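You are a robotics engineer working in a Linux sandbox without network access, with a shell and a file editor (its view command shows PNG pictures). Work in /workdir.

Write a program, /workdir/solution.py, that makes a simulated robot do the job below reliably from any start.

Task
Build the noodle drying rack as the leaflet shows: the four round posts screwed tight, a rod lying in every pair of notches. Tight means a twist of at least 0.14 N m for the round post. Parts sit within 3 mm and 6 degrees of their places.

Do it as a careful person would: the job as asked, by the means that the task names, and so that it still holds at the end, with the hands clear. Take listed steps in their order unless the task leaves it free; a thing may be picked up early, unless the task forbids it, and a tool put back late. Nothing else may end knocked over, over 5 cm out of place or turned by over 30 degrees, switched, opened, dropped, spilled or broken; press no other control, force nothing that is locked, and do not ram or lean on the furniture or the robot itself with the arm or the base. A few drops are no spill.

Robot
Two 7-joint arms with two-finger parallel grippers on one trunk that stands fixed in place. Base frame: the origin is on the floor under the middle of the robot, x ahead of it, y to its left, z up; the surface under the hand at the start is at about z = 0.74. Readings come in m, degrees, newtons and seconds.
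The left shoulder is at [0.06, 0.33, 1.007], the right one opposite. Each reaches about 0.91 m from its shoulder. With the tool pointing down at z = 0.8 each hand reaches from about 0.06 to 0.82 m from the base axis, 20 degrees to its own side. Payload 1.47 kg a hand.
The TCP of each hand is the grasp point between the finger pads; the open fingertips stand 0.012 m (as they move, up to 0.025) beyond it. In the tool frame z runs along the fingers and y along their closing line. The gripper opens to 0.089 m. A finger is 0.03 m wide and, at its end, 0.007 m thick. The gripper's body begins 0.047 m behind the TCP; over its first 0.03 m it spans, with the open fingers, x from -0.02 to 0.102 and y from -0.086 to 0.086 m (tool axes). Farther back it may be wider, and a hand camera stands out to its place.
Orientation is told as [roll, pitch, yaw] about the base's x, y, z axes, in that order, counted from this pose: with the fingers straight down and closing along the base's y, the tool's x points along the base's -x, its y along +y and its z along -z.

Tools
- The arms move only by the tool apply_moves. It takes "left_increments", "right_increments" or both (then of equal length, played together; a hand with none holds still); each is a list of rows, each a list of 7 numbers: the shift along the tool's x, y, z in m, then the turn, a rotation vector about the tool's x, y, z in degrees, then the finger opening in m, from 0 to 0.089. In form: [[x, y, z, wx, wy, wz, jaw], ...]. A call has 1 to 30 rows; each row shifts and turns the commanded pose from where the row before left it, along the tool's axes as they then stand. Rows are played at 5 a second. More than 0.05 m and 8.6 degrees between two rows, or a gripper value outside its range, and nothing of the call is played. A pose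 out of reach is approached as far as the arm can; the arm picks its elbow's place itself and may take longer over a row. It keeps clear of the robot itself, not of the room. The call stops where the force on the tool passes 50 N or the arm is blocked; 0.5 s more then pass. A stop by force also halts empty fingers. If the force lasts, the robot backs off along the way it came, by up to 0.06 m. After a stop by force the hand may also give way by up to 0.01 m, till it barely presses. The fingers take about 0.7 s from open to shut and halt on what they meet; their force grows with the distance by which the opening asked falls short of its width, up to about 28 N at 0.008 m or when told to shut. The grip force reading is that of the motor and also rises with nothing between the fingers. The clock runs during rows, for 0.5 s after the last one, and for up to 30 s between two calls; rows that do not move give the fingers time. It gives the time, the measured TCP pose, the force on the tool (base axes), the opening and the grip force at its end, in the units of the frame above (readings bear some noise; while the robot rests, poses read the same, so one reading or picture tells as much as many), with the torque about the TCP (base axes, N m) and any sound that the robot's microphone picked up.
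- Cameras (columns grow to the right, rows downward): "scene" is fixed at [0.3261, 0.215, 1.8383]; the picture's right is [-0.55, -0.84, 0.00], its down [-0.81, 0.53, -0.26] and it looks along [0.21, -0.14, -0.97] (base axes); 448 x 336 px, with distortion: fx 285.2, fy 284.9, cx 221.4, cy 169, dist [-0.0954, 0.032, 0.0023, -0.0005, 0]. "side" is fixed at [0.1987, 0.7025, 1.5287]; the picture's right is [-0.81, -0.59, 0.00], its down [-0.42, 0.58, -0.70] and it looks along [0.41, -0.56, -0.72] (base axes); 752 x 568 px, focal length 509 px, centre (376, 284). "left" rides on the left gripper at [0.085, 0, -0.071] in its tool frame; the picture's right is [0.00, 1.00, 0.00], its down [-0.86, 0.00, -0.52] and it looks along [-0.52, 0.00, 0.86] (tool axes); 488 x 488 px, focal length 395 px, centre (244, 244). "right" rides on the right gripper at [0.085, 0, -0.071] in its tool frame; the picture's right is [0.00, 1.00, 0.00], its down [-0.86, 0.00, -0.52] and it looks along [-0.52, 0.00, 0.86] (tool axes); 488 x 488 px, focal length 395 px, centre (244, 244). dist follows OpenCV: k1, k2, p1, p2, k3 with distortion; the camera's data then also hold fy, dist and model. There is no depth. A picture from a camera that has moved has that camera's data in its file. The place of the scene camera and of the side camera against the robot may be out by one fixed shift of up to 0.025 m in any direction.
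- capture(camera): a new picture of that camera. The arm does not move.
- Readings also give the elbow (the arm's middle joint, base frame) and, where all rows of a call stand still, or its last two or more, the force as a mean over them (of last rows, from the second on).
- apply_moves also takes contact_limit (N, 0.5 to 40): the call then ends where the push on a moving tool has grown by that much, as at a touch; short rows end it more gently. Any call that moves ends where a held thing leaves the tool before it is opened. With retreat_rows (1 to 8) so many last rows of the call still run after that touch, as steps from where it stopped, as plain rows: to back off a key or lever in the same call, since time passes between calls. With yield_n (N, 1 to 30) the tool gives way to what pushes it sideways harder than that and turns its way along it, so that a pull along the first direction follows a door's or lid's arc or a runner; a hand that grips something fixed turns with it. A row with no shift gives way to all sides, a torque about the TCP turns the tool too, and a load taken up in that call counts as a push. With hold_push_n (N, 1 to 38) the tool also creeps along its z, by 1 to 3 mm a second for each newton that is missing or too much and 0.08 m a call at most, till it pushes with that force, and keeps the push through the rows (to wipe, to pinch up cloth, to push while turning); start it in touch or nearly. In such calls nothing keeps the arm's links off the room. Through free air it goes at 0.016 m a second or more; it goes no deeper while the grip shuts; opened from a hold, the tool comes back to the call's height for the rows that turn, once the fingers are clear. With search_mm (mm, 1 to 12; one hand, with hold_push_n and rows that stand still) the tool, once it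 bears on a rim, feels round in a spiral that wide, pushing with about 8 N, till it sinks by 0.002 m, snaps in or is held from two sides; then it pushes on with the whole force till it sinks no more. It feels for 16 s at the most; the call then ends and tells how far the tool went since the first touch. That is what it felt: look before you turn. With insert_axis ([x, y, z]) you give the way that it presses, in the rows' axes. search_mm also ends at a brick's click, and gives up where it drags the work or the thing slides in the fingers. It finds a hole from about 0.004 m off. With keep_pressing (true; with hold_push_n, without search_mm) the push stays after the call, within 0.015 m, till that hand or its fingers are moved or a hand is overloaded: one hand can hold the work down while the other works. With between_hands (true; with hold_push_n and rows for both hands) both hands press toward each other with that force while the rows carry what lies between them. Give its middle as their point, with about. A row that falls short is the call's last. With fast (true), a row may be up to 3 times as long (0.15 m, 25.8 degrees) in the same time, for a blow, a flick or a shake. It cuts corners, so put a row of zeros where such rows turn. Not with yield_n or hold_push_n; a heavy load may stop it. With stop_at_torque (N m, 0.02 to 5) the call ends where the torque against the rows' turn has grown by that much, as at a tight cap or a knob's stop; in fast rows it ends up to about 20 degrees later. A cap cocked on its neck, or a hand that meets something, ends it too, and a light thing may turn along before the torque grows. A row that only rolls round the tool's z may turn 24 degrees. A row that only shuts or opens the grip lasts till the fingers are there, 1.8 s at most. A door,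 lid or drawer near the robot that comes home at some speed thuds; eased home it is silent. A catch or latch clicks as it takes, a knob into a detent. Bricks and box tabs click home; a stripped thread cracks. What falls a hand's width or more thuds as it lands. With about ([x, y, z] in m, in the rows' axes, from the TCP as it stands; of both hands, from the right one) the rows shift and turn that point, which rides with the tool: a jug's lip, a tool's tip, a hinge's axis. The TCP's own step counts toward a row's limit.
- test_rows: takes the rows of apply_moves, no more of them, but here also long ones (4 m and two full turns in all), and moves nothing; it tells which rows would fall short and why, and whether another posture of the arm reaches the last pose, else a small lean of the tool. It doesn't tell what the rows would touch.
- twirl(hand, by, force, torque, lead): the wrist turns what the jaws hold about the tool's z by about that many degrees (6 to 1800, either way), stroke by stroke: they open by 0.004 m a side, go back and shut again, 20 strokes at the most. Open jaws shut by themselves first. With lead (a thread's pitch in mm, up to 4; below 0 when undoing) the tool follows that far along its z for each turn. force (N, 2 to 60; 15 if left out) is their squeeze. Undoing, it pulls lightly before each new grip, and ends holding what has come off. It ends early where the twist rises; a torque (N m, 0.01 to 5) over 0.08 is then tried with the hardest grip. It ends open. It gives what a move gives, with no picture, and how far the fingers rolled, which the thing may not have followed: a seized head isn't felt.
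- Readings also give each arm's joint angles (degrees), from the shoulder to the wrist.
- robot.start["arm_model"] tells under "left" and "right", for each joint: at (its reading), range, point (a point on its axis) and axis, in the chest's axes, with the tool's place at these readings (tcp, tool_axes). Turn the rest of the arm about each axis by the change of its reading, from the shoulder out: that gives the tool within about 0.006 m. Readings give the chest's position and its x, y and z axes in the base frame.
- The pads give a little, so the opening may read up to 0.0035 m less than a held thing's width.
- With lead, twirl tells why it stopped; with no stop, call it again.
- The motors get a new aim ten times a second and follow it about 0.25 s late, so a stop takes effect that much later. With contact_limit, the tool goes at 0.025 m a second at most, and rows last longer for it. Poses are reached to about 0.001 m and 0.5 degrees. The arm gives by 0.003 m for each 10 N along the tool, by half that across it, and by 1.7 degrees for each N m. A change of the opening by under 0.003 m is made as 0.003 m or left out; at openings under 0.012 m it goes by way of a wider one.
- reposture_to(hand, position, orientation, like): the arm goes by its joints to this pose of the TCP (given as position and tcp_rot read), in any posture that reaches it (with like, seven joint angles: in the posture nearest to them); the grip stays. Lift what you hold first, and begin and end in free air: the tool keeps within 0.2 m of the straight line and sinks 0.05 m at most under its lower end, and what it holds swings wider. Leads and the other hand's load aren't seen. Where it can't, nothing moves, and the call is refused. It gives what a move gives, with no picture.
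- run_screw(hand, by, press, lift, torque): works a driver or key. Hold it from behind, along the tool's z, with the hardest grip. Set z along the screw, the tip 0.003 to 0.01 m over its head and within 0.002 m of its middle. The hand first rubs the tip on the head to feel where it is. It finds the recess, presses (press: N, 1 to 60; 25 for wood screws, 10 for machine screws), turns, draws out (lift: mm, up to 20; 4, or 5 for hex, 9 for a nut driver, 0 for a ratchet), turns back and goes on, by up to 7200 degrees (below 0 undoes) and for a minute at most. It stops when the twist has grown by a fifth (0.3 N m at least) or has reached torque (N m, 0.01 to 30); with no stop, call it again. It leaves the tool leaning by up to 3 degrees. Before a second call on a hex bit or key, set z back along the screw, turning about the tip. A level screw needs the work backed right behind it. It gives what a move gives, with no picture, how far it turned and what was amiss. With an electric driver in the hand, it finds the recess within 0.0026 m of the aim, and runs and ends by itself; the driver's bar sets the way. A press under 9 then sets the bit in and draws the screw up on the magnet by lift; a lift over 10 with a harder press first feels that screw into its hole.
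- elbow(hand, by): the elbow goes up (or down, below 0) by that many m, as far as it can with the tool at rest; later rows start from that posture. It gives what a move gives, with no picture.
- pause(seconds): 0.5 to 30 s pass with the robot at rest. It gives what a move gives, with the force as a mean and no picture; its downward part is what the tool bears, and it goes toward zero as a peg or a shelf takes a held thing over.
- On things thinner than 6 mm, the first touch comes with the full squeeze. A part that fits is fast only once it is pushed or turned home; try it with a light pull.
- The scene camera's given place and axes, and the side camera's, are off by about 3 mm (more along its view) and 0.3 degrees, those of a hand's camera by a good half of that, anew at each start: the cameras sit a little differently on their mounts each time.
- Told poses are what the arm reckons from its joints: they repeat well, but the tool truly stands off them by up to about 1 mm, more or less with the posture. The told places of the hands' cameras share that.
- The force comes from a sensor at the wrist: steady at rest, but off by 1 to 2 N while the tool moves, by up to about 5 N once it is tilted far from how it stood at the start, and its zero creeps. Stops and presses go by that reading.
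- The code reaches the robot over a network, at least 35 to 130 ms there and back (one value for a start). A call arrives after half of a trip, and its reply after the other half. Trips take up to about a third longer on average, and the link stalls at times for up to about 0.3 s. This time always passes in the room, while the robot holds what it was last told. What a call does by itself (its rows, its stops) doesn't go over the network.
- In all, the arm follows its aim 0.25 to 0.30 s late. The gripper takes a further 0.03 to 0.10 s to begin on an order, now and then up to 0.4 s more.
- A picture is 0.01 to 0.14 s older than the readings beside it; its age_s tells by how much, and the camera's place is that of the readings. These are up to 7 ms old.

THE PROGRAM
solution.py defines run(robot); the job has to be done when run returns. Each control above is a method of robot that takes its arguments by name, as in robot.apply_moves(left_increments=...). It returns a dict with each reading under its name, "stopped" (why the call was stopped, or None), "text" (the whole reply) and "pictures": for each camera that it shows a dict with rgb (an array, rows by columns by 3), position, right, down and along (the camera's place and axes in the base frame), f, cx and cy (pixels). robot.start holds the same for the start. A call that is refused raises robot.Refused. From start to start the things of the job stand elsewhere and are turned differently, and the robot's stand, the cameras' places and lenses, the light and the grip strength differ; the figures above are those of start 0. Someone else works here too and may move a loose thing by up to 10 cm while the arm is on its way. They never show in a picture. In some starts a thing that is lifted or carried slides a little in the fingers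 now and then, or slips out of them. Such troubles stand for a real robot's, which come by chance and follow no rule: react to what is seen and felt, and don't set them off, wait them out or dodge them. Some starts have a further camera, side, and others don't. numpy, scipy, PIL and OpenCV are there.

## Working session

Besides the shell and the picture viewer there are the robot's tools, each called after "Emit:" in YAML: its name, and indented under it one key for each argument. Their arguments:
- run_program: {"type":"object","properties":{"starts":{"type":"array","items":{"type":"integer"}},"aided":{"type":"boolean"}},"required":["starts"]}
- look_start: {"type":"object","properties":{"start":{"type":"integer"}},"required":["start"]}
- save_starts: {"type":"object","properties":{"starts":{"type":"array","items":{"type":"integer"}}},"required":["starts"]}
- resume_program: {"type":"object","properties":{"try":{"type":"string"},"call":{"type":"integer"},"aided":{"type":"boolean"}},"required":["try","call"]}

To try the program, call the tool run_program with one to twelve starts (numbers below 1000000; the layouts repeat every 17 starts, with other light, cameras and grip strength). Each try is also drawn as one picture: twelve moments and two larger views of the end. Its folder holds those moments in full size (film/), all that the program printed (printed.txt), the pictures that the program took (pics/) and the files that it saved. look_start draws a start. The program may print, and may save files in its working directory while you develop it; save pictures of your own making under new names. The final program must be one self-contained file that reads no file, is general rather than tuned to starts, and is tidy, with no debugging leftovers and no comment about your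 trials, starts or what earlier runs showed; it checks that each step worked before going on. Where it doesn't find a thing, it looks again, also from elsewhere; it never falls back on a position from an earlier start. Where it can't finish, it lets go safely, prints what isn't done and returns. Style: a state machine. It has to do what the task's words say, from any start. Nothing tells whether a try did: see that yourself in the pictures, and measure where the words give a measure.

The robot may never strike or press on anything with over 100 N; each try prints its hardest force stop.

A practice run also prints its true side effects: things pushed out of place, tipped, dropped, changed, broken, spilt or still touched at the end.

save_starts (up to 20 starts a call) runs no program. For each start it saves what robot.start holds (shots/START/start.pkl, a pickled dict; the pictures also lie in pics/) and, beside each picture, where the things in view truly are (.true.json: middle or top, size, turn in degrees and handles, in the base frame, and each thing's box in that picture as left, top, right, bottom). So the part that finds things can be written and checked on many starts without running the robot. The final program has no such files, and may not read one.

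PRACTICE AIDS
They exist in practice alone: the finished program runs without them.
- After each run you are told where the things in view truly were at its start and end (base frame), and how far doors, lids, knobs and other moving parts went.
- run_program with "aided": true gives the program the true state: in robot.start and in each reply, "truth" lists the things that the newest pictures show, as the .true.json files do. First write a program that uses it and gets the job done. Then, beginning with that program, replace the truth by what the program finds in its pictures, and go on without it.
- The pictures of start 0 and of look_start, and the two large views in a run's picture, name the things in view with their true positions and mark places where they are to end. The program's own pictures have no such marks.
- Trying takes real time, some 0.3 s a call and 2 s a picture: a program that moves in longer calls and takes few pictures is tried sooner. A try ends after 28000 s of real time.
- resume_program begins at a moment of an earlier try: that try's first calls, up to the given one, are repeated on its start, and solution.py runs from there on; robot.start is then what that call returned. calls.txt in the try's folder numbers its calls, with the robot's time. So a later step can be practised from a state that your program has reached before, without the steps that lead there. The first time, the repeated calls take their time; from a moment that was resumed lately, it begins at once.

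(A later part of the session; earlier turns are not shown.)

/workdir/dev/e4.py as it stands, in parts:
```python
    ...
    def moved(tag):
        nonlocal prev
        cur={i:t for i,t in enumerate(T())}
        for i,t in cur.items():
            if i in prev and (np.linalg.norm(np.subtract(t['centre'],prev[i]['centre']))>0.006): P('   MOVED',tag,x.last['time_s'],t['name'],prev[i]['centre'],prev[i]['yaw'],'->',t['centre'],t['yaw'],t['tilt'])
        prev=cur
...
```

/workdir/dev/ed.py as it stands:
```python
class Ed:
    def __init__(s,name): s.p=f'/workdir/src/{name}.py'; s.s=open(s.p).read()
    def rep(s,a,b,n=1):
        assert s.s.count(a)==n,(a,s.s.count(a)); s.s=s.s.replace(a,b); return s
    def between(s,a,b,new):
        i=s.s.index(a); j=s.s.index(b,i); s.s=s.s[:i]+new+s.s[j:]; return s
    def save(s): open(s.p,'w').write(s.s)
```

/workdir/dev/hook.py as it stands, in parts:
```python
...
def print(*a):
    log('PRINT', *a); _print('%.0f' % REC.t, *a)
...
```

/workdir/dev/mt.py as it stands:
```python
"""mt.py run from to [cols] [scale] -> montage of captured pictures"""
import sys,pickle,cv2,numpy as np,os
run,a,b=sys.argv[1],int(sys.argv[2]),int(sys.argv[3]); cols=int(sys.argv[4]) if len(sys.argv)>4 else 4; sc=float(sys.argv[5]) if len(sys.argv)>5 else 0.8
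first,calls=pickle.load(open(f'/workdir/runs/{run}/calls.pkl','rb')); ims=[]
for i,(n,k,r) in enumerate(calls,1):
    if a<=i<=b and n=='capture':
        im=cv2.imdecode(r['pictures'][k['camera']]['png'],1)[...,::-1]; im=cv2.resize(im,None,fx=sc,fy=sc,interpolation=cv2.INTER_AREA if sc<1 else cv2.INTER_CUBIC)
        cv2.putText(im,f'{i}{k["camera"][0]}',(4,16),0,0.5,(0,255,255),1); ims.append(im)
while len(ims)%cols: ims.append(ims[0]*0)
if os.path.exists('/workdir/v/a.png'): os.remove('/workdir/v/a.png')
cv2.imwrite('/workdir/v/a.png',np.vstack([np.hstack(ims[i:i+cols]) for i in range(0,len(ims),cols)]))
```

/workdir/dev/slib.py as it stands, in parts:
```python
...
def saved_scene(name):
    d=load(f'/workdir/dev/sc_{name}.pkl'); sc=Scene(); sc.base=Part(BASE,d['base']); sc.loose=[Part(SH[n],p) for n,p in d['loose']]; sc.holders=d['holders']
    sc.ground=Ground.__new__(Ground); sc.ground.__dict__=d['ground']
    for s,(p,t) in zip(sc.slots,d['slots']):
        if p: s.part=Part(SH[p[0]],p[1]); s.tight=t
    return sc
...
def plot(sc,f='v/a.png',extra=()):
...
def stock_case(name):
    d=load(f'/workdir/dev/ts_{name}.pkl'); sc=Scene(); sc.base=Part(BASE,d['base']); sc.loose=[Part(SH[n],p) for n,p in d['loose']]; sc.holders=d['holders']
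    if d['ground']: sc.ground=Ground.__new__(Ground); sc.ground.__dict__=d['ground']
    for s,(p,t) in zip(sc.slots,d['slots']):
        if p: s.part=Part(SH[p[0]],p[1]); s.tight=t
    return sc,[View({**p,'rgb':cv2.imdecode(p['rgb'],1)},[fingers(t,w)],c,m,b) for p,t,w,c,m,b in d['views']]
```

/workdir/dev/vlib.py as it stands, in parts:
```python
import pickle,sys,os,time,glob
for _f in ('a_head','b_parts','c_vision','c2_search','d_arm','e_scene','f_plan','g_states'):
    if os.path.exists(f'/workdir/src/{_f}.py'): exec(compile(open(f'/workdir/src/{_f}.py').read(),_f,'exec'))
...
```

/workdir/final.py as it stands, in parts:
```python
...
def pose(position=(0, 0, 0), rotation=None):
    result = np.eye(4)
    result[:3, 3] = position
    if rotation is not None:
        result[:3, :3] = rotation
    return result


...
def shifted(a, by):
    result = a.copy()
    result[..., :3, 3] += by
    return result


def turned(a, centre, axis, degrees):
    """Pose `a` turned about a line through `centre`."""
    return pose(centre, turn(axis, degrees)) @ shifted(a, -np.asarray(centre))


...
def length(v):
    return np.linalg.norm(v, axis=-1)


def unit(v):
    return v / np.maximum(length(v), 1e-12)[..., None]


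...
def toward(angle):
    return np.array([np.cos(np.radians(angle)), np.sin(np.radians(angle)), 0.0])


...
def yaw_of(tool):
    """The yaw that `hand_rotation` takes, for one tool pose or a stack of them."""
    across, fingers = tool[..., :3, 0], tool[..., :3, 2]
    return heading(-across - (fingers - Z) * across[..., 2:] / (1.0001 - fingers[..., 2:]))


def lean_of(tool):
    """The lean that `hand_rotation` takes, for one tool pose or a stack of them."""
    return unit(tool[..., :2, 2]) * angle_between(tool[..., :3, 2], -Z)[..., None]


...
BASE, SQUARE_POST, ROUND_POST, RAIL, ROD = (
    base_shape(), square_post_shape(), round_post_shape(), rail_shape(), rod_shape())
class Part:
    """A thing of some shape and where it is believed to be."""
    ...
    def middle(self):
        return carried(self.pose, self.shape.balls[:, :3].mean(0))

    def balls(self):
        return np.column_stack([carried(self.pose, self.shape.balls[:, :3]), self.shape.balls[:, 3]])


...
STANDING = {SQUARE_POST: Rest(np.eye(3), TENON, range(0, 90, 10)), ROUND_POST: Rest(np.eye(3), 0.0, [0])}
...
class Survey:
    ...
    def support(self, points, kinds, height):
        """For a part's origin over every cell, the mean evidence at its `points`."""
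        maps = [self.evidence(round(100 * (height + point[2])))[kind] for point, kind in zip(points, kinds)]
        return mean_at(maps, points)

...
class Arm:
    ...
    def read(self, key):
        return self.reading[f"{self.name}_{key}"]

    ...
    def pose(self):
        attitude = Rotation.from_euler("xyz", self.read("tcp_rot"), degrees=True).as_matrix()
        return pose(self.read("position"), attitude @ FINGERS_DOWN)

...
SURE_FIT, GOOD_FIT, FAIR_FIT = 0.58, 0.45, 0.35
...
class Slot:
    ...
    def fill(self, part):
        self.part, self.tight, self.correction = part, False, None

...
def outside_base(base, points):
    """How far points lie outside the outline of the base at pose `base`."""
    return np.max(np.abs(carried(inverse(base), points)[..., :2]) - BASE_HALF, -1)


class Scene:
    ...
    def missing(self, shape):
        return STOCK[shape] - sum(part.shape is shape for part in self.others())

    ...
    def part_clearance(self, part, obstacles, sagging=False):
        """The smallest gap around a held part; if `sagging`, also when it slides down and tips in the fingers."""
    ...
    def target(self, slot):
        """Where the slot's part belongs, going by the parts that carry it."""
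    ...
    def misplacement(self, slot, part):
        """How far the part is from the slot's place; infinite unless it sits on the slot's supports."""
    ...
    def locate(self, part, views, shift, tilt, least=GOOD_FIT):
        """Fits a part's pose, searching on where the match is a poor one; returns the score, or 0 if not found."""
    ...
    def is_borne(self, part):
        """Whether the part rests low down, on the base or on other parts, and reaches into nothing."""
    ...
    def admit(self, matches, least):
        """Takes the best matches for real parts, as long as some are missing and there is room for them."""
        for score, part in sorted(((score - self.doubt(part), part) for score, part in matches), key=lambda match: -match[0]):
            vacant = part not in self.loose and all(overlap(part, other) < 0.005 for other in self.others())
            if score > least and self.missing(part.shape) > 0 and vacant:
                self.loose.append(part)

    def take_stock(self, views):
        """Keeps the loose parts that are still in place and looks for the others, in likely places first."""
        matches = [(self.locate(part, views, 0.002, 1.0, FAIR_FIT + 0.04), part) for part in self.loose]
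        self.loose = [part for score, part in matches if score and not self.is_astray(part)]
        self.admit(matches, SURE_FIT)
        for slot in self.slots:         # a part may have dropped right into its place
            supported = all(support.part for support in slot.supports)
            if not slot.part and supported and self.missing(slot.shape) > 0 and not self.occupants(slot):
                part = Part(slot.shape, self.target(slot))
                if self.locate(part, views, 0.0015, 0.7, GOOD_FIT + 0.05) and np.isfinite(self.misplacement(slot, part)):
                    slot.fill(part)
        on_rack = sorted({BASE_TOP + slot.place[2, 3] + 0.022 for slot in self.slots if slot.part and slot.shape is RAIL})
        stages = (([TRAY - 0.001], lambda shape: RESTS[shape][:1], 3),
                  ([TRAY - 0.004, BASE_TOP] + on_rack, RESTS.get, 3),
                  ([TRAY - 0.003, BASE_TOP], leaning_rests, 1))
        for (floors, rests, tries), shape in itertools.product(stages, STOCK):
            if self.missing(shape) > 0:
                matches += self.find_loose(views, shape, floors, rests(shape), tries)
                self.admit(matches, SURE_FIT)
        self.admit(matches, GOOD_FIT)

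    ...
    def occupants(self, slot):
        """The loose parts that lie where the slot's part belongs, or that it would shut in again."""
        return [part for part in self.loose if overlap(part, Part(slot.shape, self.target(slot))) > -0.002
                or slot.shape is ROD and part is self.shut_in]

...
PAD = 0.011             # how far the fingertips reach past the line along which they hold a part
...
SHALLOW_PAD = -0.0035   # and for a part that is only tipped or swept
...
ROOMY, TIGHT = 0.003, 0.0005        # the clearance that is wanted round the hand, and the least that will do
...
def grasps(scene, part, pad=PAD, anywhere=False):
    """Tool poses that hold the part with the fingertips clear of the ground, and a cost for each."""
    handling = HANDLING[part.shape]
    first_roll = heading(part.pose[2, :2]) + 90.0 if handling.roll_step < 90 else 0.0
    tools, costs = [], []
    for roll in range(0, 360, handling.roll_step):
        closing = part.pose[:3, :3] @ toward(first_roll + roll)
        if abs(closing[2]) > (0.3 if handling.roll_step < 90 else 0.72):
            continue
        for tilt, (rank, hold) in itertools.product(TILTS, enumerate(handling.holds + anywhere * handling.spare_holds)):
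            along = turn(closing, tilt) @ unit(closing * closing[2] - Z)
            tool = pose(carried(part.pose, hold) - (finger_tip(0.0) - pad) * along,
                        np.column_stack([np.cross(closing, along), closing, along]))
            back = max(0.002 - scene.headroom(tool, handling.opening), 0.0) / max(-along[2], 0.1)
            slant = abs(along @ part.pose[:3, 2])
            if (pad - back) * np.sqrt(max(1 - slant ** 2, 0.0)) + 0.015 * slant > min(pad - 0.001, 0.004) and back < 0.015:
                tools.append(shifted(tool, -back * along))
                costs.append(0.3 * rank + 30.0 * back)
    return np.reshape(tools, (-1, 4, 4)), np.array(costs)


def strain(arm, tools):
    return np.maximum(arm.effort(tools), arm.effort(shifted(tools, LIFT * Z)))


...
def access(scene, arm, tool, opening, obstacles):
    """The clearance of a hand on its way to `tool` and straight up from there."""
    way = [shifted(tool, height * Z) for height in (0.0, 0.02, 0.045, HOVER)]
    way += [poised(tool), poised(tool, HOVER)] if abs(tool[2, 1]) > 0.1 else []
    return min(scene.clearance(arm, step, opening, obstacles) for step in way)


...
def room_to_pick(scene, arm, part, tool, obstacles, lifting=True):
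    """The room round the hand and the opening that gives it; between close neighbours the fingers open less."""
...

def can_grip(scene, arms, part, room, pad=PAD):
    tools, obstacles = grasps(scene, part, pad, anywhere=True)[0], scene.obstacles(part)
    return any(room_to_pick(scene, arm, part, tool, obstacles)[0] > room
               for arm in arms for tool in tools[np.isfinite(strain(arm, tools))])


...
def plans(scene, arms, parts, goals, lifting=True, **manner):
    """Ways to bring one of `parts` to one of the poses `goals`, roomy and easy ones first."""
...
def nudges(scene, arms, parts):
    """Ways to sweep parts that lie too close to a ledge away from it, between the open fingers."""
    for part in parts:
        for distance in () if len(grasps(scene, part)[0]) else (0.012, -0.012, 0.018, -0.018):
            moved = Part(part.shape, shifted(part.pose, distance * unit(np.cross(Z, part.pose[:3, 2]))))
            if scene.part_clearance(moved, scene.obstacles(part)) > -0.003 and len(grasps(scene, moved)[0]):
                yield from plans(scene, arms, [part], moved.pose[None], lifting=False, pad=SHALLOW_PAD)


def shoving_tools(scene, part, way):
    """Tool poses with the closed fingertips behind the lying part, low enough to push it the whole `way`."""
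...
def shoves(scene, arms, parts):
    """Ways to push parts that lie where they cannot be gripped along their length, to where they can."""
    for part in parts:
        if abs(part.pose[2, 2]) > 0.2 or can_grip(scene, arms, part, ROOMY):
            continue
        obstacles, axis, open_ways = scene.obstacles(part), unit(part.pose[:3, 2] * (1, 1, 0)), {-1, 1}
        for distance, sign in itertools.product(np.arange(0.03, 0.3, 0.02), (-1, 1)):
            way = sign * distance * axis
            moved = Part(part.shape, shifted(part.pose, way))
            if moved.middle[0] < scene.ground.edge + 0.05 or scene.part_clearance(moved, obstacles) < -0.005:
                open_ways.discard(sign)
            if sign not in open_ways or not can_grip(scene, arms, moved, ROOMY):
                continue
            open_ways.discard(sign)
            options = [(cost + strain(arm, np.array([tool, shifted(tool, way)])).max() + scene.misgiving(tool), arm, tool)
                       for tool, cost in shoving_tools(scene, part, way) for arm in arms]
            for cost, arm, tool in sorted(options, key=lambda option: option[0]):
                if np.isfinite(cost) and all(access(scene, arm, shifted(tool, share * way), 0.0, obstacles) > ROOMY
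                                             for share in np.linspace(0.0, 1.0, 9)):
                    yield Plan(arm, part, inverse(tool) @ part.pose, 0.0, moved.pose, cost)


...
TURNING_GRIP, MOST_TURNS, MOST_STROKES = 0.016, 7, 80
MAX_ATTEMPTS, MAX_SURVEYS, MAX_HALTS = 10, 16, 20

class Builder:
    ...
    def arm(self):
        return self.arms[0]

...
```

```bash
cd /workdir; python - <<'E'
exec(open('dev/ed.py').read())
Ed('f_plan').rep("if abs(closing[2]) > (0.3 if handling.roll_step < 90 else 0.72):","if abs(closing[2]) > (0.72 if anywhere or handling.roll_step == 90 else 0.3):").save()
E
timeout 550 python dev/sim.py 027_start15_1280 6; timeout 500 python dev/sim.py 027_start15_1330 6; cat dev/mcd.py
```

```text
[] [0, 0, 0, 0]
7 PUT_DOWN left rod [0.6   0.342 0.768] -> [0.6   0.512 0.749] lean 56 3s
7 CARRY left rod [0.6   0.512 0.749] -> [ 0.519 -0.017  0.994] lean 0 0s
7 CARRY left rod [0.604 0.359 0.763] -> [ 0.485 -0.017  0.994] lean 0 0s
State.FINISH 0s
[] [0, 0, 0, 0]
step 7, rod at [0.0, 0.017, 0.228] on the base: no way to get a part there
State.SURVEY 21s
import sys; seeds=[int(a) for a in sys.argv[1:]]; sys.argv=['x']
exec(open('/workdir/dev/mc.py').read().split("if __name__")[0])
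for seed in seeds:
    scene,part,slot,kind=case(seed); plot(scene); print(seed,slot,kind,part.middle,part.pose[:3,2],'edge',scene.ground.edge,'base',scene.base.middle,heading(scene.base.pose[:3,0]))
    print(' grip',can_grip(scene,arms,part,TIGHT),can_grip(scene,arms,part,ROOMY),len(grasps(scene,part,anywhere=True)[0]))
    obstacles, axis = scene.obstacles(part), unit(part.pose[:3, 2] * (1, 1, 0))
    for sign in (-1,1):
        for distance in np.arange(0.03,0.3,0.02):
            way=sign*distance*axis; moved=Part(part.shape,shifted(part.pose,way))
            if moved.middle[0] < scene.ground.edge + 0.05: print('  edge',way); break
            if scene.part_clearance(moved, obstacles) < -0.005: print('  blocked',way,scene.part_clearance(moved, obstacles)); break
            if not can_grip(scene,arms,moved,ROOMY): continue
            T=list(shoving_tools(scene,part,way)); o=[(strain(arm,np.array([t,shifted(t,way)])).max(),arm,t) for t,c in T for arm in arms]; o=[x for x in o if np.isfinite(x[0])]
            r=sorted([(min(access(scene,arm,shifted(t,s*way),0.0,obstacles) for s in np.linspace(0,1,9)),arm.name,lean_of(t).round(0).tolist(),round(float(yaw_of(t))),round(t[2,3],3)) for _,arm,t in o],reverse=True)
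            print('  way',way,len(T),'tools',len(o),'reachable',r[:3]); break
        else: print('  never grippable')
```

```bash
cd /workdir; cat > dev/scd.py <<'E'
exec(open('/workdir/dev/slib.py').read())
scene=saved_scene(sys.argv[1]); plot(scene)
for part in [p for p in scene.loose if p.shape.name==sys.argv[2]]:
    print(part.middle,part.pose[:3,2],'edge',scene.ground.edge)
    print(' grip',can_grip(scene,arms,part,TIGHT),can_grip(scene,arms,part,ROOMY),len(grasps(scene,part,anywhere=True)[0]))
    obstacles, axis = scene.obstacles(part), unit(part.pose[:3, 2] * (1, 1, 0))
    for sign in (-1,1):
        for distance in np.arange(0.03,0.3,0.02):
            way=sign*distance*axis; moved=Part(part.shape,shifted(part.pose,way))
            if moved.middle[0] < scene.ground.edge + 0.05: print('  edge',way); break
            if scene.part_clearance(moved, obstacles) < -0.005: print('  blocked',way,scene.part_clearance(moved, obstacles),scene.part_clearance(part, obstacles)); break
            if not can_grip(scene,arms,moved,ROOMY): continue
            T=list(shoving_tools(scene,part,way)); o=[(strain(arm,np.array([t,shifted(t,way)])).max(),arm,t) for t,c in T for arm in arms]; o=[x for x in o if np.isfinite(x[0])]
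            r=sorted([(min(access(scene,arm,shifted(t,s*way),0.0,obstacles) for s in np.linspace(0,1,9)),arm.name,lean_of(t).round(0).tolist(),round(float(yaw_of(t))),round(t[2,3],3)) for _,arm,t in o],reverse=True)
            print('  way',way,len(T),'tools',len(o),'reachable',r[:3]); break
        else: print('  never grippable')
E
timeout 550 python dev/scd.py 027_start15_1330 rod
```

```text
[0.6002 0.3413 0.7701] [ 1.      0.0037 -0.0018] edge 0.39600000000000013
 grip False False 1883
  way [-0.05   -0.0002  0.    ] 318 tools 10 reachable [(np.float64(0.0010702677557509511), 'left', [0.0, 0.0], 90, np.float64(0.792)), (np.float64(0.0010702677557509511), 'left', [0.0, 0.0], -90, np.float64(0.792)), (np.float64(-0.0021790937047626822), 'left', [0.0, 0.0], 90, np.float64(0.792))]
  way [ 0.07    0.0003 -0.    ] 528 tools 509 reachable [(np.float64(0.002295203510273333), 'left', [0.0, -24.0], -180, np.float64(0.79)), (np.float64(0.0022603144078069716), 'left', [15.0, -12.0], -180, np.float64(0.791)), (np.float64(0.0022093327522515784), 'left', [0.0, -12.0], -180, np.float64(0.792))]
[0.6033 0.3582 0.7657] [ 1.      0.0049 -0.0047] edge 0.39600000000000013
 grip False False 1674
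  blocked [-0.03   -0.0001  0.    ] -0.005065853316164741 -0.00528117123385121
  blocked [ 0.03    0.0001 -0.    ] -0.005609144804552988 -0.00528117123385121
```

```bash
cd /workdir; python - <<'E'
exec(open('dev/ed.py').read())
Ed('f_plan').rep("if abs(closing[2]) > (0.72 if anywhere or handling.roll_step == 90 else 0.3):","if abs(closing[2]) > (0.3 if handling.roll_step < 90 else 0.72):").rep(
"""            for cost, arm, tool in sorted(options, key=lambda option: option[0]):
                if np.isfinite(cost) and all(access(scene, arm, shifted(tool, share * way), 0.0, obstacles) > ROOMY
""","""            for room, (cost, arm, tool) in itertools.product((ROOMY, 3 * TIGHT), sorted(options, key=lambda option: option[0])):
                if np.isfinite(cost) and all(access(scene, arm, shifted(tool, share * way), 0.0, obstacles) > room
""").save()
E
timeout 550 python dev/sim.py 027_start15_1330 6; python dev/mt.py 027_start10 779 787 4 0.9; grep -n "DROP" runs/027_start10/log.txt
```

```text
[] [0, 0, 0, 0]
7 SHOVE left rod [0.6   0.341 0.77 ] -> [0.67  0.342 0.77 ] lean 0 9s
7 PUT_DOWN left rod [0.603 0.358 0.766] -> [0.6   0.512 0.749] lean 0 1s
7 CARRY left rod [0.6   0.512 0.749] -> [ 0.518 -0.017  0.994] lean 0 0s
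7 CARRY left rod [0.67  0.342 0.77 ] -> [ 0.484 -0.017  0.994] lean 0 0s
State.FINISH 0s
167: 100   210.2 PRINT DROP square post at [ 0.693  -0.121   1.0089] edge 0.446
381: 210   424.4 PRINT DROP rail at [ 0.5679 -0.0934  0.9809] edge 0.446
532: 277   533.7 PRINT DROP rail at [ 0.5975 -0.2506  0.9232] edge 0.446
723: 379   698.2 PRINT DROP rod at [0.6558 0.2798 1.0152] edge 0.446
948: 507   918.3 PRINT DROP round post at [ 0.7239 -0.1341  1.0153] edge 0.446
1261: 747  1316.8 PRINT DROP round post at [ 0.6779 -0.046   1.0165] edge 0.446
1745:1033  1924.1 PRINT DROP rail at [ 0.597  -0.3091  1.0278] edge 0.446
```

View /workdir/v/a.png

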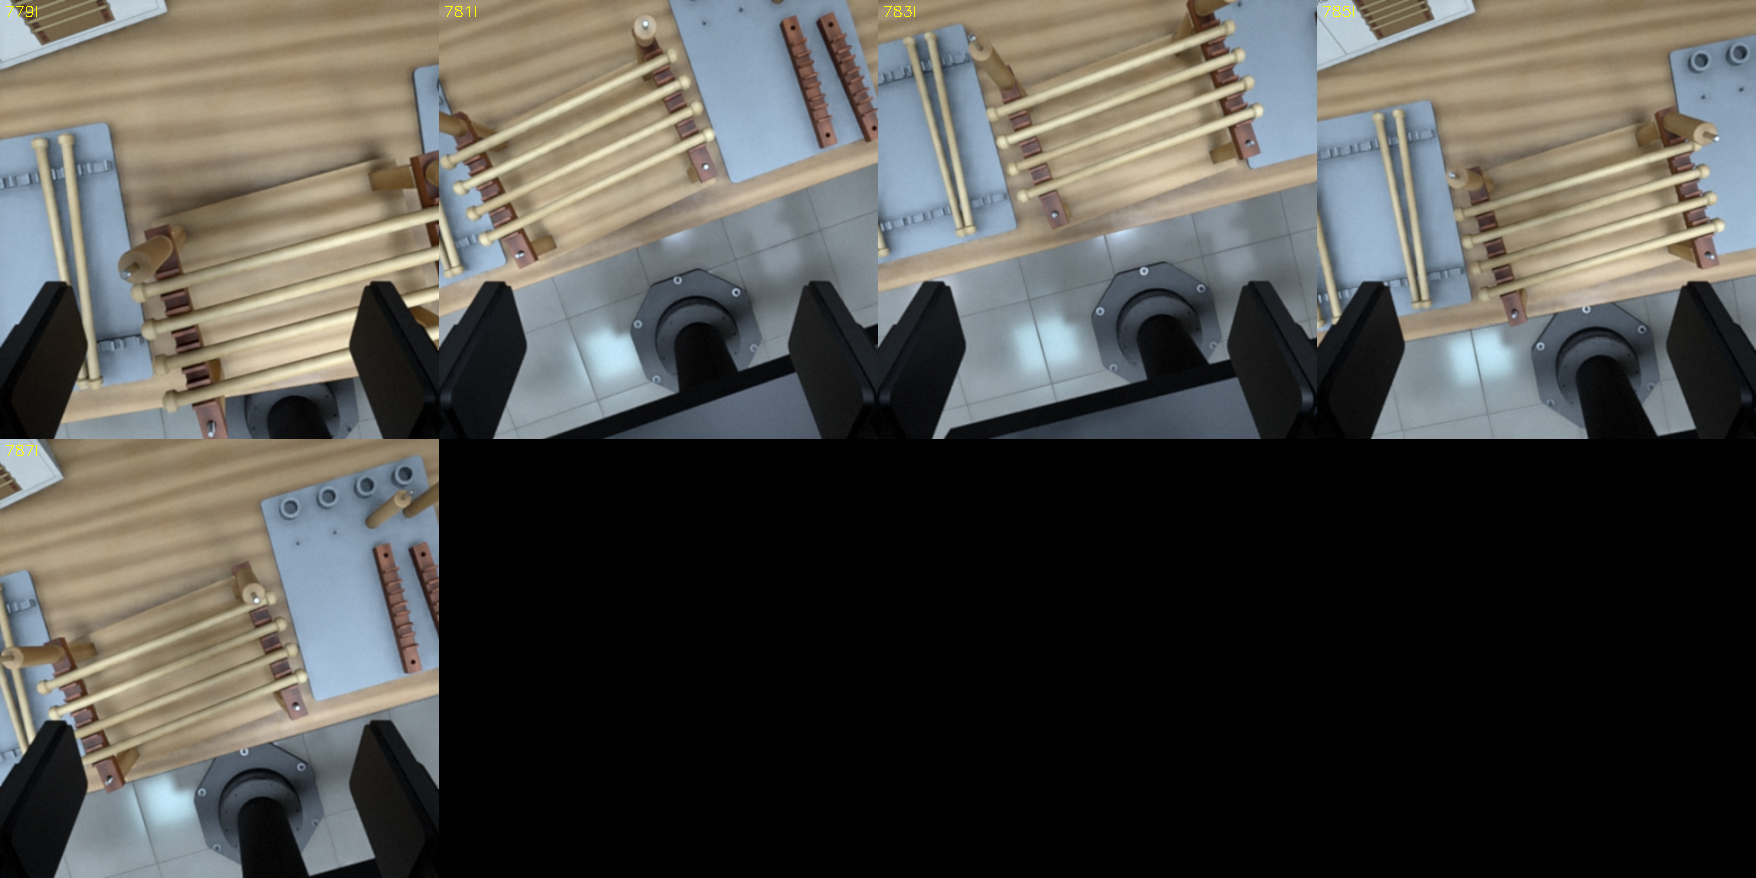

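```bash
cd /workdir; cat > /tmp/t1.py <<'E'
exec(open('/workdir/dev/slib.py').read())
for name in ('027_start10_787','027_start10_824'):
  sc,views=stock_case(name)
  for slot in sc.slots:
    if slot.shape is ROUND_POST and not slot.part:
        t=time.time(); mouth=shifted(sc.target(slot),slot.entry*0.7*Z); R=[]
        for tilt,n in ((0,1),(9,6),(18,12),(27,12)):
            for a in np.arange(n)*360/n:
                g=Part(slot.shape,turned(mouth,mouth[:3,3],toward(a),tilt))
                s=sc.locate(g,views,0.003,3.0)
                if s: R.append((round(s,2),tilt,a,np.round(g.pose[:3,3]-sc.target(slot)[:3,3],4),np.round(g.pose[:3,2],2),sc.is_borne(g)))
        print(slot,'%.0fs'%(time.time()-t)); [print('  ',r) for r in R]
E
python /tmp/t1.py
```

```text
step 5, round post at [-0.125, -0.085, 0.111] on the base 10s
   (np.float64(0.73), 18, np.float64(240.0), array([-0.0005,  0.0004,  0.0079]), array([-0.33,  0.08,  0.94]), np.True_)
   (np.float64(0.74), 18, np.float64(270.0), array([-0.0003,  0.0005,  0.0077]), array([-0.33,  0.08,  0.94]), False)
   (np.float64(0.73), 27, np.float64(240.0), array([-0.0003,  0.0004,  0.0076]), array([-0.33,  0.08,  0.94]), False)
   (np.float64(0.74), 27, np.float64(270.0), array([-0.0001,  0.0004,  0.0073]), array([-0.33,  0.08,  0.94]), False)
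step 5, round post at [-0.125, 0.085, 0.111] on the base 6s
step 5, round post at [0.125, 0.085, 0.111] on the base 6s
step 5, round post at [-0.125, -0.085, 0.111] on the base 10s
   (np.float64(0.79), 9, np.float64(240.0), array([-0.0003,  0.0004,  0.0081]), array([-0.33,  0.08,  0.94]), np.True_)
   (np.float64(0.8), 18, np.float64(240.0), array([-0.0003,  0.0004,  0.0077]), array([-0.33,  0.08,  0.94]), False)
   (np.float64(0.8), 18, np.float64(270.0), array([-0.0003,  0.0005,  0.0077]), array([-0.33,  0.08,  0.94]), False)
   (np.float64(0.8), 27, np.float64(240.0), array([-0.0003,  0.0005,  0.0077]), array([-0.33,  0.08,  0.94]), False)
   (np.float64(0.77), 27, np.float64(270.0), array([-0.0002,  0.0004,  0.0075]), array([-0.33,  0.08,  0.94]), False)
step 5, round post at [-0.125, 0.085, 0.111] on the base 6s
step 5, round post at [0.125, 0.085, 0.111] on the base 9s
```

```bash
cd /workdir; python - <<'E'
exec(open('dev/ed.py').read())
Ed('e_scene').rep("""        for slot in self.slots:         # a part may have dropped right into its place
            supported = all(support.part for support in slot.supports)
            if not slot.part and supported and self.missing(slot.shape) > 0 and not self.occupants(slot):
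                part = Part(slot.shape, self.target(slot))
                if self.locate(part, views, 0.0015, 0.7, GOOD_FIT + 0.05) and np.isfinite(self.misplacement(slot, part)):
                    slot.fill(part)
""","""        for slot in filter(self.may_have_caught, self.slots):
            part = Part(slot.shape, self.target(slot))
            if self.locate(part, views, 0.0015, 0.7, GOOD_FIT + 0.05) and np.isfinite(self.misplacement(slot, part)):
                slot.fill(part)
""").rep("""                self.admit(matches, SURE_FIT)
        self.admit(matches, GOOD_FIT)
""","""                self.admit(matches, SURE_FIT)
        for slot, angle in itertools.product(self.slots, range(0, 360, 30)):        # a post may be stuck askew
            if slot.shape in STANDING and self.may_have_caught(slot):
                mouth = shifted(self.target(slot), 0.7 * slot.entry * Z)
                part = Part(slot.shape, turned(mouth, mouth[:3, 3], toward(angle), 15.0))
                if self.locate(part, views, 0.003, 3.0, SURE_FIT) and length((part.pose - mouth)[:3, 3]) < 0.01:
                    self.loose.append(part)
        self.admit(matches, GOOD_FIT)

    def may_have_caught(self, slot):
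        \"\"\"Whether a missing part could have dropped into the slot.\"\"\"
        supported = all(support.part for support in slot.supports)
        return not slot.part and supported and self.missing(slot.shape) > 0 and not self.occupants(slot)
""").save()
Ed('g_states').rep("MAX_ATTEMPTS, MAX_SURVEYS, MAX_HALTS = 10, 16, 20","MAX_ATTEMPTS, MAX_SURVEYS, MAX_HALTS = 14, 20, 20").save()
E
timeout 550 python dev/sim.py 027_start10_787 3; cat dev/cases.txt | wc -w; cat dev/reg.py dev/regc.py; wc -l /tmp/mc_new.txt
```

```text
[('round post', [0.673, -0.076, 0.944], [-0.33, 0.08, 0.94])] [0, 0, 0, 0]
5 CARRY right round post [ 0.673 -0.076  0.944] -> [ 0.694 -0.082  0.94 ] lean 17 0s
5 CARRY right round post [ 0.74  -0.31   0.811] -> [0.5  0.15 0.94] lean 8 0s
22
"""reg.py out names... : take_stock on saved cases, saves results"""
exec(open('/workdir/dev/slib.py').read())
import resource
out={}
for name in sys.argv[2:]:
    sc,views=stock_case(name); t=time.time(); before=len(sc.loose)
    sc.take_stock(views)
    out[name]=([(p.shape.name,p.middle,p.pose[:3,2]) for p in sc.loose],[sc.missing(k) for k in STOCK],time.time()-t)
    print(name,'%.0fs'%(time.time()-t),out[name][1],resource.getrusage(0).ru_maxrss//1024,flush=True)
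    del sc,views
pickle.dump(out,open(f'dev/reg_{sys.argv[1]}.pkl','wb'))
import pickle,sys,numpy as np
a,b=[pickle.load(open(f'/workdir/dev/reg_{n}.pkl','rb')) for n in sys.argv[1:3]]
for k in a:
    if k not in b: continue
    d=[min([np.linalg.norm(p[1]-q[1]) for q in b[k][0] if q[0]==p[0]] or [9]) for p in a[k][0]]
    print(k,len(a[k][0]),len(b[k][0]),'max diff mm %.2f'%(1000*max(d or [0])),'%.0fs %.0fs'%(a[k][2],b[k][2]))
205 /tmp/mc_new.txt
```

```bash
cd /workdir; grep -n "found round" runs/027_start14/log.txt | tail -8 | cut -c1-150; timeout 300 python dev/sim.py 027_start14_930 3; python - <<'E'
exec(open('dev/ed.py').read())
Ed('f_plan').rep("() if len(grasps(scene, part)[0]) else (0.012","() if can_grip(scene, arms, part, TIGHT) else (0.012").rep(
"> -0.003 and len(grasps(scene, moved)[0]):","> -0.003 and can_grip(scene, arms, part, TIGHT, at=moved):").rep(
"lifting=False, pad=SHALLOW_PAD)","lifting=False, pad=SHALLOW_PAD, anywhere=True)").rep(
"""def can_grip(scene, arms, part, room, pad=PAD):
    tools, obstacles = grasps(scene, part, pad, anywhere=True)[0], scene.obstacles(part)
    return any(room_to_pick(scene, arm, part, tool, obstacles)[0] > room
""","""def can_grip(scene, arms, part, room, pad=PAD, at=None):
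    \"\"\"Whether some arm can pick the part up with this much room, from where it is or from where the part `at` is.\"\"\"
    tools, obstacles = grasps(scene, at or part, pad, anywhere=True)[0], scene.obstacles(part)
    return any(room_to_pick(scene, arm, at or part, tool, obstacles)[0] > room
""").rep("not can_grip(scene, arms, moved, ROOMY)","not can_grip(scene, arms, part, ROOMY, at=moved)").save()
E
timeout 300 python dev/sim.py 027_start14_930 3; timeout 300 python dev/sim.py 027_start15_1330 5
```

```text
1037: 571  1066.0       found round post [ 0.7149 -0.1976  0.8097] axis [0.0018 0.0053 1.    ] x [ 1.     -0.     -0.0018] 0.76
1226: 687  1305.1       found round post [ 0.5895 -0.1339  0.7745] axis [-0.958   0.0952  0.2704] x [0.2739 0.0255 0.9614] 0.60
1396: 797  1555.6       found round post [ 0.6263 -0.1308  0.7524] axis [0.9906 0.1354 0.0181] x [-0.0179 -0.0025  0.9998] 0.68
1482: 842  1647.5       found round post [ 0.6462 -0.1279  0.7547] axis [0.992  0.1237 0.0257] x [-0.0255 -0.0032  0.9997] 0.68
1568: 886  1741.2       found round post [ 0.6603 -0.127   0.7528] axis [ 0.9919  0.1266 -0.0028] x [0.0028 0.0004 1.    ] 0.67
1655: 930  1842.2       found round post [ 0.6668 -0.1262  0.7545] axis [0.9932 0.1155 0.0139] x [-0.0138 -0.0017  0.9999] 0.65
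1740: 974  1942.6       found round post [ 0.7223 -0.1216  0.7511] axis [0.9942 0.1061 0.0151] x [-0.0149 -0.0028  0.9999] 0.61
1818:1011  2015.4       found round post [ 0.7212 -0.1218  0.7568] axis [0.9953 0.0961 0.0099] x [-0.0099 -0.0012  1.    ] 0.62
[('round post', [0.667, -0.126, 0.754], [0.99, 0.12, 0.01])] [0, 0, 0, 0]
5 SHOVE right round post [ 0.667 -0.126  0.754] -> [ 0.756 -0.116  0.754] lean 44 1s
5 PUT_DOWN right round post [ 0.756 -0.116  0.754] -> [ 0.607 -0.239  0.759] lean 17 1s
5 CARRY right round post [ 0.607 -0.239  0.759] -> [ 0.504 -0.108  0.94 ] lean 30 0s
[('round post', [0.667, -0.126, 0.754], [0.99, 0.12, 0.01])] [0, 0, 0, 0]
5 SHOVE right round post [ 0.667 -0.126  0.754] -> [ 0.756 -0.116  0.754] lean 44 1s
5 PUT_DOWN right round post [ 0.756 -0.116  0.754] -> [ 0.607 -0.239  0.759] lean 17 1s
5 CARRY right round post [ 0.607 -0.239  0.759] -> [ 0.504 -0.108  0.94 ] lean 30 0s
[] [0, 0, 0, 0]
7 NUDGE left rod [0.6   0.341 0.77 ] -> [0.6   0.329 0.77 ] lean 15 1s
7 CARRY left rod [0.6   0.329 0.77 ] -> [ 0.518 -0.017  0.994] lean 15 0s
7 CARRY left rod [0.603 0.358 0.766] -> [ 0.484 -0.017  0.994] lean 0 0s
State.FINISH 0s
```

```bash
cd /workdir; timeout 300 python dev/sim.py 027_start14_974 3; timeout 300 python dev/sim.py 027_start14_1011 3; python dev/scd.py 027_start14_974 "round post" | tail -5; cat dev/p2.py
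```

```text
[('round post', [0.722, -0.122, 0.751], [0.99, 0.11, 0.02])] [0, 0, 0, 0]
step 5, round post at [-0.125, 0.085, 0.111] on the base: no way to get a part there
State.SURVEY 2s
[('round post', [0.721, -0.122, 0.757], [1.0, 0.1, 0.01])] [0, 0, 0, 0]
5 SHOVE right round post [ 0.721 -0.122  0.757] -> [ 0.751 -0.119  0.757] lean 24 2s
5 PUT_DOWN right round post [ 0.751 -0.119  0.757] -> [ 0.655 -0.239  0.759] lean 17 1s
5 CARRY right round post [ 0.655 -0.239  0.759] -> [ 0.504 -0.11   0.94 ] lean 30 0s
[ 0.7223 -0.1216  0.7511] [0.9942 0.1061 0.0151] edge 0.4460000000000002
 grip False False 35
  edge [-0.2287 -0.0244 -0.    ]
  never grippable
exec(open('/workdir/dev/p1.py').read())
for s in [int(a) for a in sys.argv[1:]]:
    sc=scene_of(s); sc.ground.heights=cv2.dilate(sc.ground.heights,np.ones((3,3)))
    for k in range(3):
        pu=next(pushes(sc,arms),None)
        if not pu: break
        sc.base.pose=pu.base
    out=f'{s} '
    for sl in sc.slots:
        parts=[p for p in sc.loose if p.shape is sl.shape]
        goals=sc.target(sl)@HANDLING[sl.shape].symmetries
        t=time.time()
        nu=next(nudges(sc,arms,parts),None)
        if nu:
            print(' nudge',nu.arm.name,np.round(nu.part.middle,3),np.round((nu.goal-nu.part.pose)[:3,3],3),lean_of(nu.part.pose@inverse(nu.grip)),nu.grip[:3,3],time.time()-t); nu.part.pose=nu.goal
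        pl=next(plans(sc,arms,parts,goals),None)
        if pl is None:
            print(' NONE',sl,[np.round(p.middle,3) for p in parts])
            for p in parts:
                t=time.time(); d=next(detours(sc,arms,p,goals),None); print('  detour',d and (d.arm.name,np.round(d.goal[:3,3],3)),time.time()-t)
            sl.part=Part(sl.shape,sc.target(sl)); continue
        out+=' %d:%s%.0f/%.0f'%(sl.step,pl.arm.name[0],length(lean_of(pl.part.pose@inverse(pl.grip))),length(lean_of(pl.goal@inverse(pl.grip))))
        if sl.shape is ROD: out+='(%.2f)'%pl.part.middle[1]
        sc.loose.remove(pl.part); pl.part.pose=pl.goal; sl.part=pl.part
    print(out)
```

View /workdir/v/a.png

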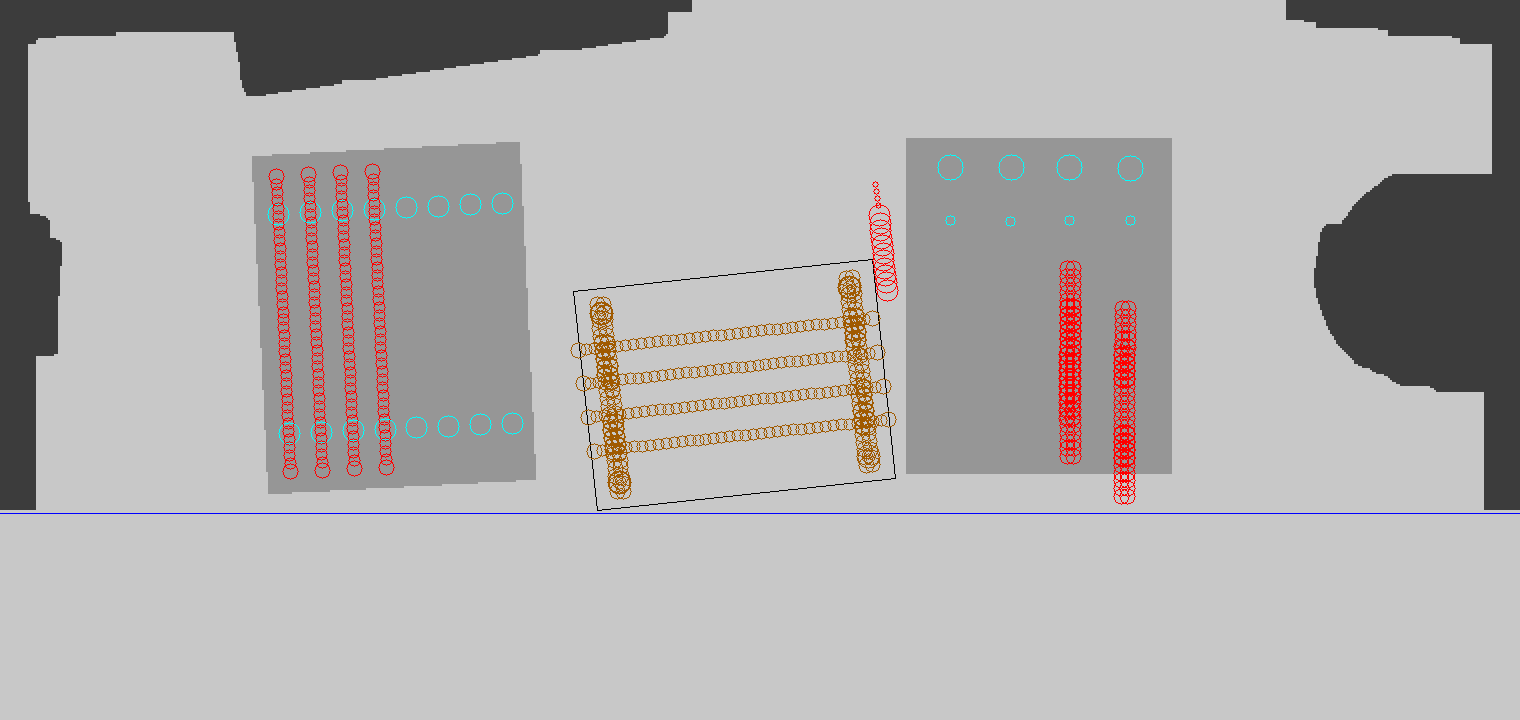

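```bash
cd /workdir; python - <<'E'
exec(open('dev/ed.py').read())
Ed('f_plan').rep("""            if sign not in open_ways or not can_grip(scene, arms, part, ROOMY, at=moved):
""","""            sweepable = outside_base(scene.base.pose, moved.balls()[:, :3]).min() > 0.015
            if sign not in open_ways or not can_grip(scene, arms, part, ROOMY, SHALLOW_PAD if sweepable else PAD, at=moved):
""").rep("along their length, to where they can.","along their length, to where they can be gripped or swept.").save()
E
timeout 300 python dev/sim.py 027_start14_974 4; pkill -f dev/mc.py; F=$(cat /tmp/mc_old.txt /tmp/mc_new.txt | awk '$2=="FAIL"{print $1}' | sort -nu | grep -v '^220$' | paste -sd,); echo $F > /tmp/F; rm -f /tmp/mc3a.txt /tmp/mc3b.txt; (timeout 500 python dev/mc.py /tmp/mc3a.txt "[$F][::2]" - &  timeout 500 python dev/mc.py /tmp/mc3b.txt "[$F][1::2]" - ; wait); sort -n /tmp/mc3?.txt
```

```text
[('round post', [0.722, -0.122, 0.751], [0.99, 0.11, 0.02])] [0, 0, 0, 0]
5 SHOVE right round post [ 0.722 -0.122  0.751] -> [ 0.772 -0.116  0.751] lean 34 1s
5 SHOVE right round post [ 0.772 -0.116  0.751] -> [ 0.802 -0.113  0.751] lean 24 1s
5 SHOVE right round post [ 0.802 -0.113  0.751] -> [ 0.832 -0.11   0.751] lean 28 1s
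5 SHOVE right round post [ 0.832 -0.11   0.751] -> [ 0.861 -0.107  0.751] lean 28 1s
7 OK   rail step 6 wall rel 0.005 -0.167 z 0.762 yaw 2 roll 180 SHO PUT PUT PUT CAR 4s
8 FAIL round post step 5 wall rel 0.126 -0.016 z 0.751 yaw 90   9s
11 FAIL round post step 5 wall rel -0.035 -0.121 z 0.751 yaw 174  SHO SHO SHO SHO SHO 6s
27 OK   rail step 3 wall rel -0.010 -0.164 z 0.756 yaw -178 roll 90 SHO PUT PUT CAR 14s
30 FAIL round post step 5 wall rel 0.149 -0.148 z 0.751 yaw 171  SHO SHO SHO SHO SHO 6s
31 FAIL rod step 4 wall rel 0.004 0.120 z 0.751 yaw 174   17s
36 FAIL round post step 5 free rel 0.092 -0.078 z 0.777 yaw -176   26s
40 OK   rail step 3 free rel 0.136 -0.059 z 0.780 yaw -31 roll 180 put NUD PUT PUT PUT CAR 25s
44 FAIL round post step 5 wall rel 0.107 -0.156 z 0.751 yaw -174  SHO SHO SHO SHO SHO SHO SHO SHO SHO 10s
50 FAIL rail step 6 wall rel 0.039 -0.132 z 0.751 yaw 171 roll 90 put 2s
57 OK   rail step 6 free rel 0.033 -0.164 z 0.774 yaw 11 roll 90 NUD PUT PUT CAR 2s
59 OK   rail step 6 wall rel 0.011 -0.130 z 0.751 yaw -177 roll 90 SHO NUD PUT CAR 2s
65 FAIL round post step 5 wall rel 0.144 -0.097 z 0.751 yaw -105   2s
67 FAIL round post step 5 wall rel 0.126 -0.026 z 0.751 yaw 92   4s
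68 FAIL square post step 2 wall rel 0.124 0.009 z 0.751 yaw -90   1s
71 OK   round post step 5 free rel 0.118 -0.131 z 0.772 yaw 16  NUD PUT CAR 1s
75 FAIL round post step 5 free rel 0.161 -0.013 z 0.771 yaw -89   5s
85 FAIL round post step 5 wall rel -0.012 -0.130 z 0.751 yaw 165   1s
87 OK   square post step 2 wall rel 0.126 -0.072 z 0.751 yaw 92  SHO CAR 1s
88 OK   round post step 5 wall rel 0.018 -0.164 z 0.758 yaw -180  SHO NUD PUT CAR 4s
90 OK   round post step 5 free rel 0.166 -0.111 z 0.751 yaw 45  NUD PUT CAR 2s
96 OK   rail step 6 wall rel -0.042 -0.177 z 0.761 yaw -175 roll 177 PUT PUT PUT CAR 1s
97 OK   rail step 3 wall rel -0.015 -0.164 z 0.756 yaw -178 roll 90 SHO put put PUT PUT CAR 34s
110 FAIL rod step 7 wall rel 0.026 0.118 z 0.749 yaw -9   8s
116 FAIL round post step 5 wall rel 0.128 -0.158 z 0.751 yaw 5  SHO SHO SHO SHO SHO SHO SHO SHO 13s
119 FAIL rod step 7 on rods rel 0.007 0.025 z 0.897 yaw 10  put 245s
124 OK   rail step 6 wall rel -0.013 -0.166 z 0.758 yaw -174 roll 90 SHO PUT PUT CAR 2s
135 FAIL square post step 2 wall rel 0.069 -0.147 z 0.751 yaw -15   0s
139 FAIL round post step 5 wall rel -0.008 -0.127 z 0.751 yaw 3  SHO SHO SHO SHO SHO SHO 9s
146 OK   rail step 3 wall rel -0.015 -0.167 z 0.751 yaw 5 roll 90 SHO PUT PUT CAR 2s
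155 FAIL round post step 5 wall rel 0.047 -0.147 z 0.751 yaw 165   1s
165 FAIL square post step 2 wall rel -0.089 -0.109 z 0.751 yaw 165   0s
170 FAIL rail step 6 wall rel 0.162 -0.039 z 0.751 yaw -99 roll 90 put 2s
175 FAIL square post step 2 free rel 0.172 -0.134 z 0.755 yaw 113   1s
179 FAIL rod step 4 free rel 0.005 -0.045 z 0.774 yaw 9  put 67s
185 FAIL round post step 5 wall rel 0.073 -0.149 z 0.751 yaw 165   1s
187 FAIL round post step 5 free rel 0.005 -0.144 z 0.777 yaw -152   25s
188 OK   round post step 5 on rods rel 0.034 -0.079 z 0.900 yaw 156  NUD PUT CAR 3s
195 FAIL round post step 5 wall rel 0.151 -0.079 z 0.751 yaw 75   8s
214 FAIL round post step 5 free rel 0.112 -0.070 z 0.777 yaw 171  put 17s
224 FAIL square post step 2 free rel 0.139 -0.106 z 0.751 yaw 86   3s
227 FAIL square post step 2 free rel 0.142 -0.184 z 0.759 yaw 171  put put put put put put put put put put put put put put 20s
235 FAIL square post step 2 wall rel 0.036 -0.137 z 0.751 yaw -15   0s
237 OK   square post step 2 wall rel 0.129 -0.113 z 0.751 yaw -88  SHO PUT CAR 2s
241 FAIL round post step 5 wall rel 0.163 -0.040 z 0.751 yaw 84   11s
250 OK   round post step 5 wall rel 0.050 -0.137 z 0.751 yaw 171  SHO NUD CAR 2s
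259 OK   rail step 3 wall rel 0.098 -0.123 z 0.754 yaw 3 roll 180 SHO PUT PUT PUT CAR 3s
266 OK   round post step 5 wall rel 0.121 0.073 z 0.751 yaw 95  SHO NUD CAR 3s
277 FAIL square post step 2 wall rel 0.102 -0.162 z 0.751 yaw 2   1s
291 FAIL round post step 5 wall rel 0.160 -0.047 z 0.751 yaw -96   7s
295 FAIL round post step 5 free rel 0.124 -0.061 z 0.777 yaw 115   22s
299 OK   rail step 3 wall rel -0.035 -0.126 z 0.751 yaw 3 roll 90 SHO PUT PUT CAR 3s
```

```bash
cd /workdir; cat > /tmp/t2.py <<'E'
exec(open('/workdir/dev/slib.py').read())
scene=saved_scene('027_start14_974'); part=[p for p in scene.loose if p.pose[2,2]<0.5 and p.shape is ROUND_POST][0]
part.pose=shifted(part.pose,0.05*unit(part.pose[:3,2]*(1,1,0)))
for distance in (0,0.012,-0.012,0.018,-0.018,0.03):
    moved = Part(part.shape, shifted(part.pose, distance * unit(np.cross(Z, part.pose[:3, 2]))))
    tools=grasps(scene,moved,anywhere=True)[0]
    r=[(round(room_to_pick(scene,arm,moved,t,scene.obstacles(part))[0],4),arm.name,lean_of(t).round().tolist()) for arm in arms for t in tools[np.isfinite(strain(arm,tools))]]
    print(distance,moved.middle,scene.part_clearance(moved, scene.obstacles(part)),can_grip(scene, arms, part, TIGHT, at=moved),len(tools),len(r),sorted(r)[-3:], next(plans(scene, arms, [part], moved.pose[None], lifting=False, pad=SHALLOW_PAD, anywhere=True),None) is not None)
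E
python /tmp/t2.py; python dev/mc.py - 227 - | head -12
```

```text
0 [ 0.772  -0.1162  0.7511] -0.000730364778957826 False 102 26 [(np.float64(-0.012), 'right', [30.0, 3.0]), (np.float64(-0.012), 'right', [38.0, 4.0]), (np.float64(-0.012), 'right', [38.0, 4.0])] True
0.012 [ 0.7707 -0.1043  0.7511] -0.000730364778957826 False 115 37 [(np.float64(-0.012), 'right', [38.0, 4.0]), (np.float64(-0.012), 'right', [38.0, 4.0]), (np.float64(-0.012), 'right', [38.0, 4.0])] True
-0.012 [ 0.7733 -0.1282  0.7511] -0.000730364778957826 False 0 0 [] True
0.018 [ 0.7701 -0.0983  0.7511] -0.000730364778957826 False 115 39 [(np.float64(-0.012), 'right', [38.0, 4.0]), (np.float64(-0.012), 'right', [38.0, 4.0]), (np.float64(-0.012), 'right', [38.0, 4.0])] False
-0.018 [ 0.7739 -0.1341  0.7511] -0.000730364778957826 False 0 0 [] True
0.03 [ 0.7688 -0.0864  0.7511] -0.000730364778957826 False 115 41 [(np.float64(-0.012), 'right', [38.0, 4.0]), (np.float64(-0.012), 'right', [38.0, 4.0]), (np.float64(-0.012), 'right', [38.0, 4.0])] False
step 2, square post at [-0.125, -0.085, 0.0] on the base free [ 0.7191 -0.1553  0.7589] [-0.9873  0.159   0.    ] [0. 0. 1.]
2 CARRY right square post [ 0.791 -0.309  0.822] -> [ 0.666 -0.094  0.824] lean 15
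2 CARRY right square post [ 0.792 -0.369  0.822] -> [0.489 0.151 0.824] lean 15
2 PUT_DOWN right rail [ 0.597 -0.19   0.761] -> [ 0.6   -0.472  0.751] lean 0
2 PUT_DOWN right round post [ 0.739 -0.189  0.813] -> [ 0.696 -0.208  0.81 ] lean 8
2 PUT_DOWN right round post [ 0.696 -0.208  0.81 ] -> [ 0.696 -0.208  0.81 ] lean 0
2 PUT_DOWN right round post [ 0.696 -0.208  0.81 ] -> [ 0.696 -0.208  0.81 ] lean 0
2 PUT_DOWN right round post [ 0.696 -0.208  0.81 ] -> [ 0.696 -0.208  0.81 ] lean 0
2 PUT_DOWN right round post [ 0.696 -0.208  0.81 ] -> [ 0.696 -0.208  0.81 ] lean 0
2 PUT_DOWN right round post [ 0.696 -0.208  0.81 ] -> [ 0.696 -0.208  0.81 ] lean 0
2 PUT_DOWN right round post [ 0.696 -0.208  0.81 ] -> [ 0.696 -0.208  0.81 ] lean 0
2 PUT_DOWN right round post [ 0.696 -0.208  0.81 ] -> [ 0.696 -0.208  0.81 ] lean 0Traceback (most recent call last):
  File "/workdir/dev/mc.py", line 82, in <module>
    sc,q,slot,kind=case(int(sys.argv[2])); plot(sc); print(slot,kind,q.middle,q.pose[:3,2],q.pose[:3,0]); print(play(sc,q,True))
                                                                                                                ~~~~^^^^^^^^^^^
  File "/workdir/dev/mc.py", line 71, in play
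    if verbose: print(b.slot.step,b.purpose.name,p.arm.name,p.part.shape.name,np.round(p.part.middle,3),'->',np.round(Part(p.part.shape,p.goal).middle,3),'lean %.0f'%length(lean_of(pick)),flush=True)
                ~~~~~^^^^^^^^^^^^^^^^^^^^^^^^^^^^^^^^^^^^^^^^^^^^^^^^^^^^^^^^^^^^^^^^^^^^^^^^^^^^^^^^^^^^^^^^^^^^^^^^^^^^^^^^^^^^^^^^^^^^^^^^^^^^^^^^^^^^^^^^^^^^^^^^^^^^^^^^^^^^^^^^^^^^^^^^^^^^^^^^^^
BrokenPipeError: [Errno 32] Broken pipe
Exception ignored on flushing sys.stdout:
BrokenPipeError: [Errno 32] Broken pipe
```

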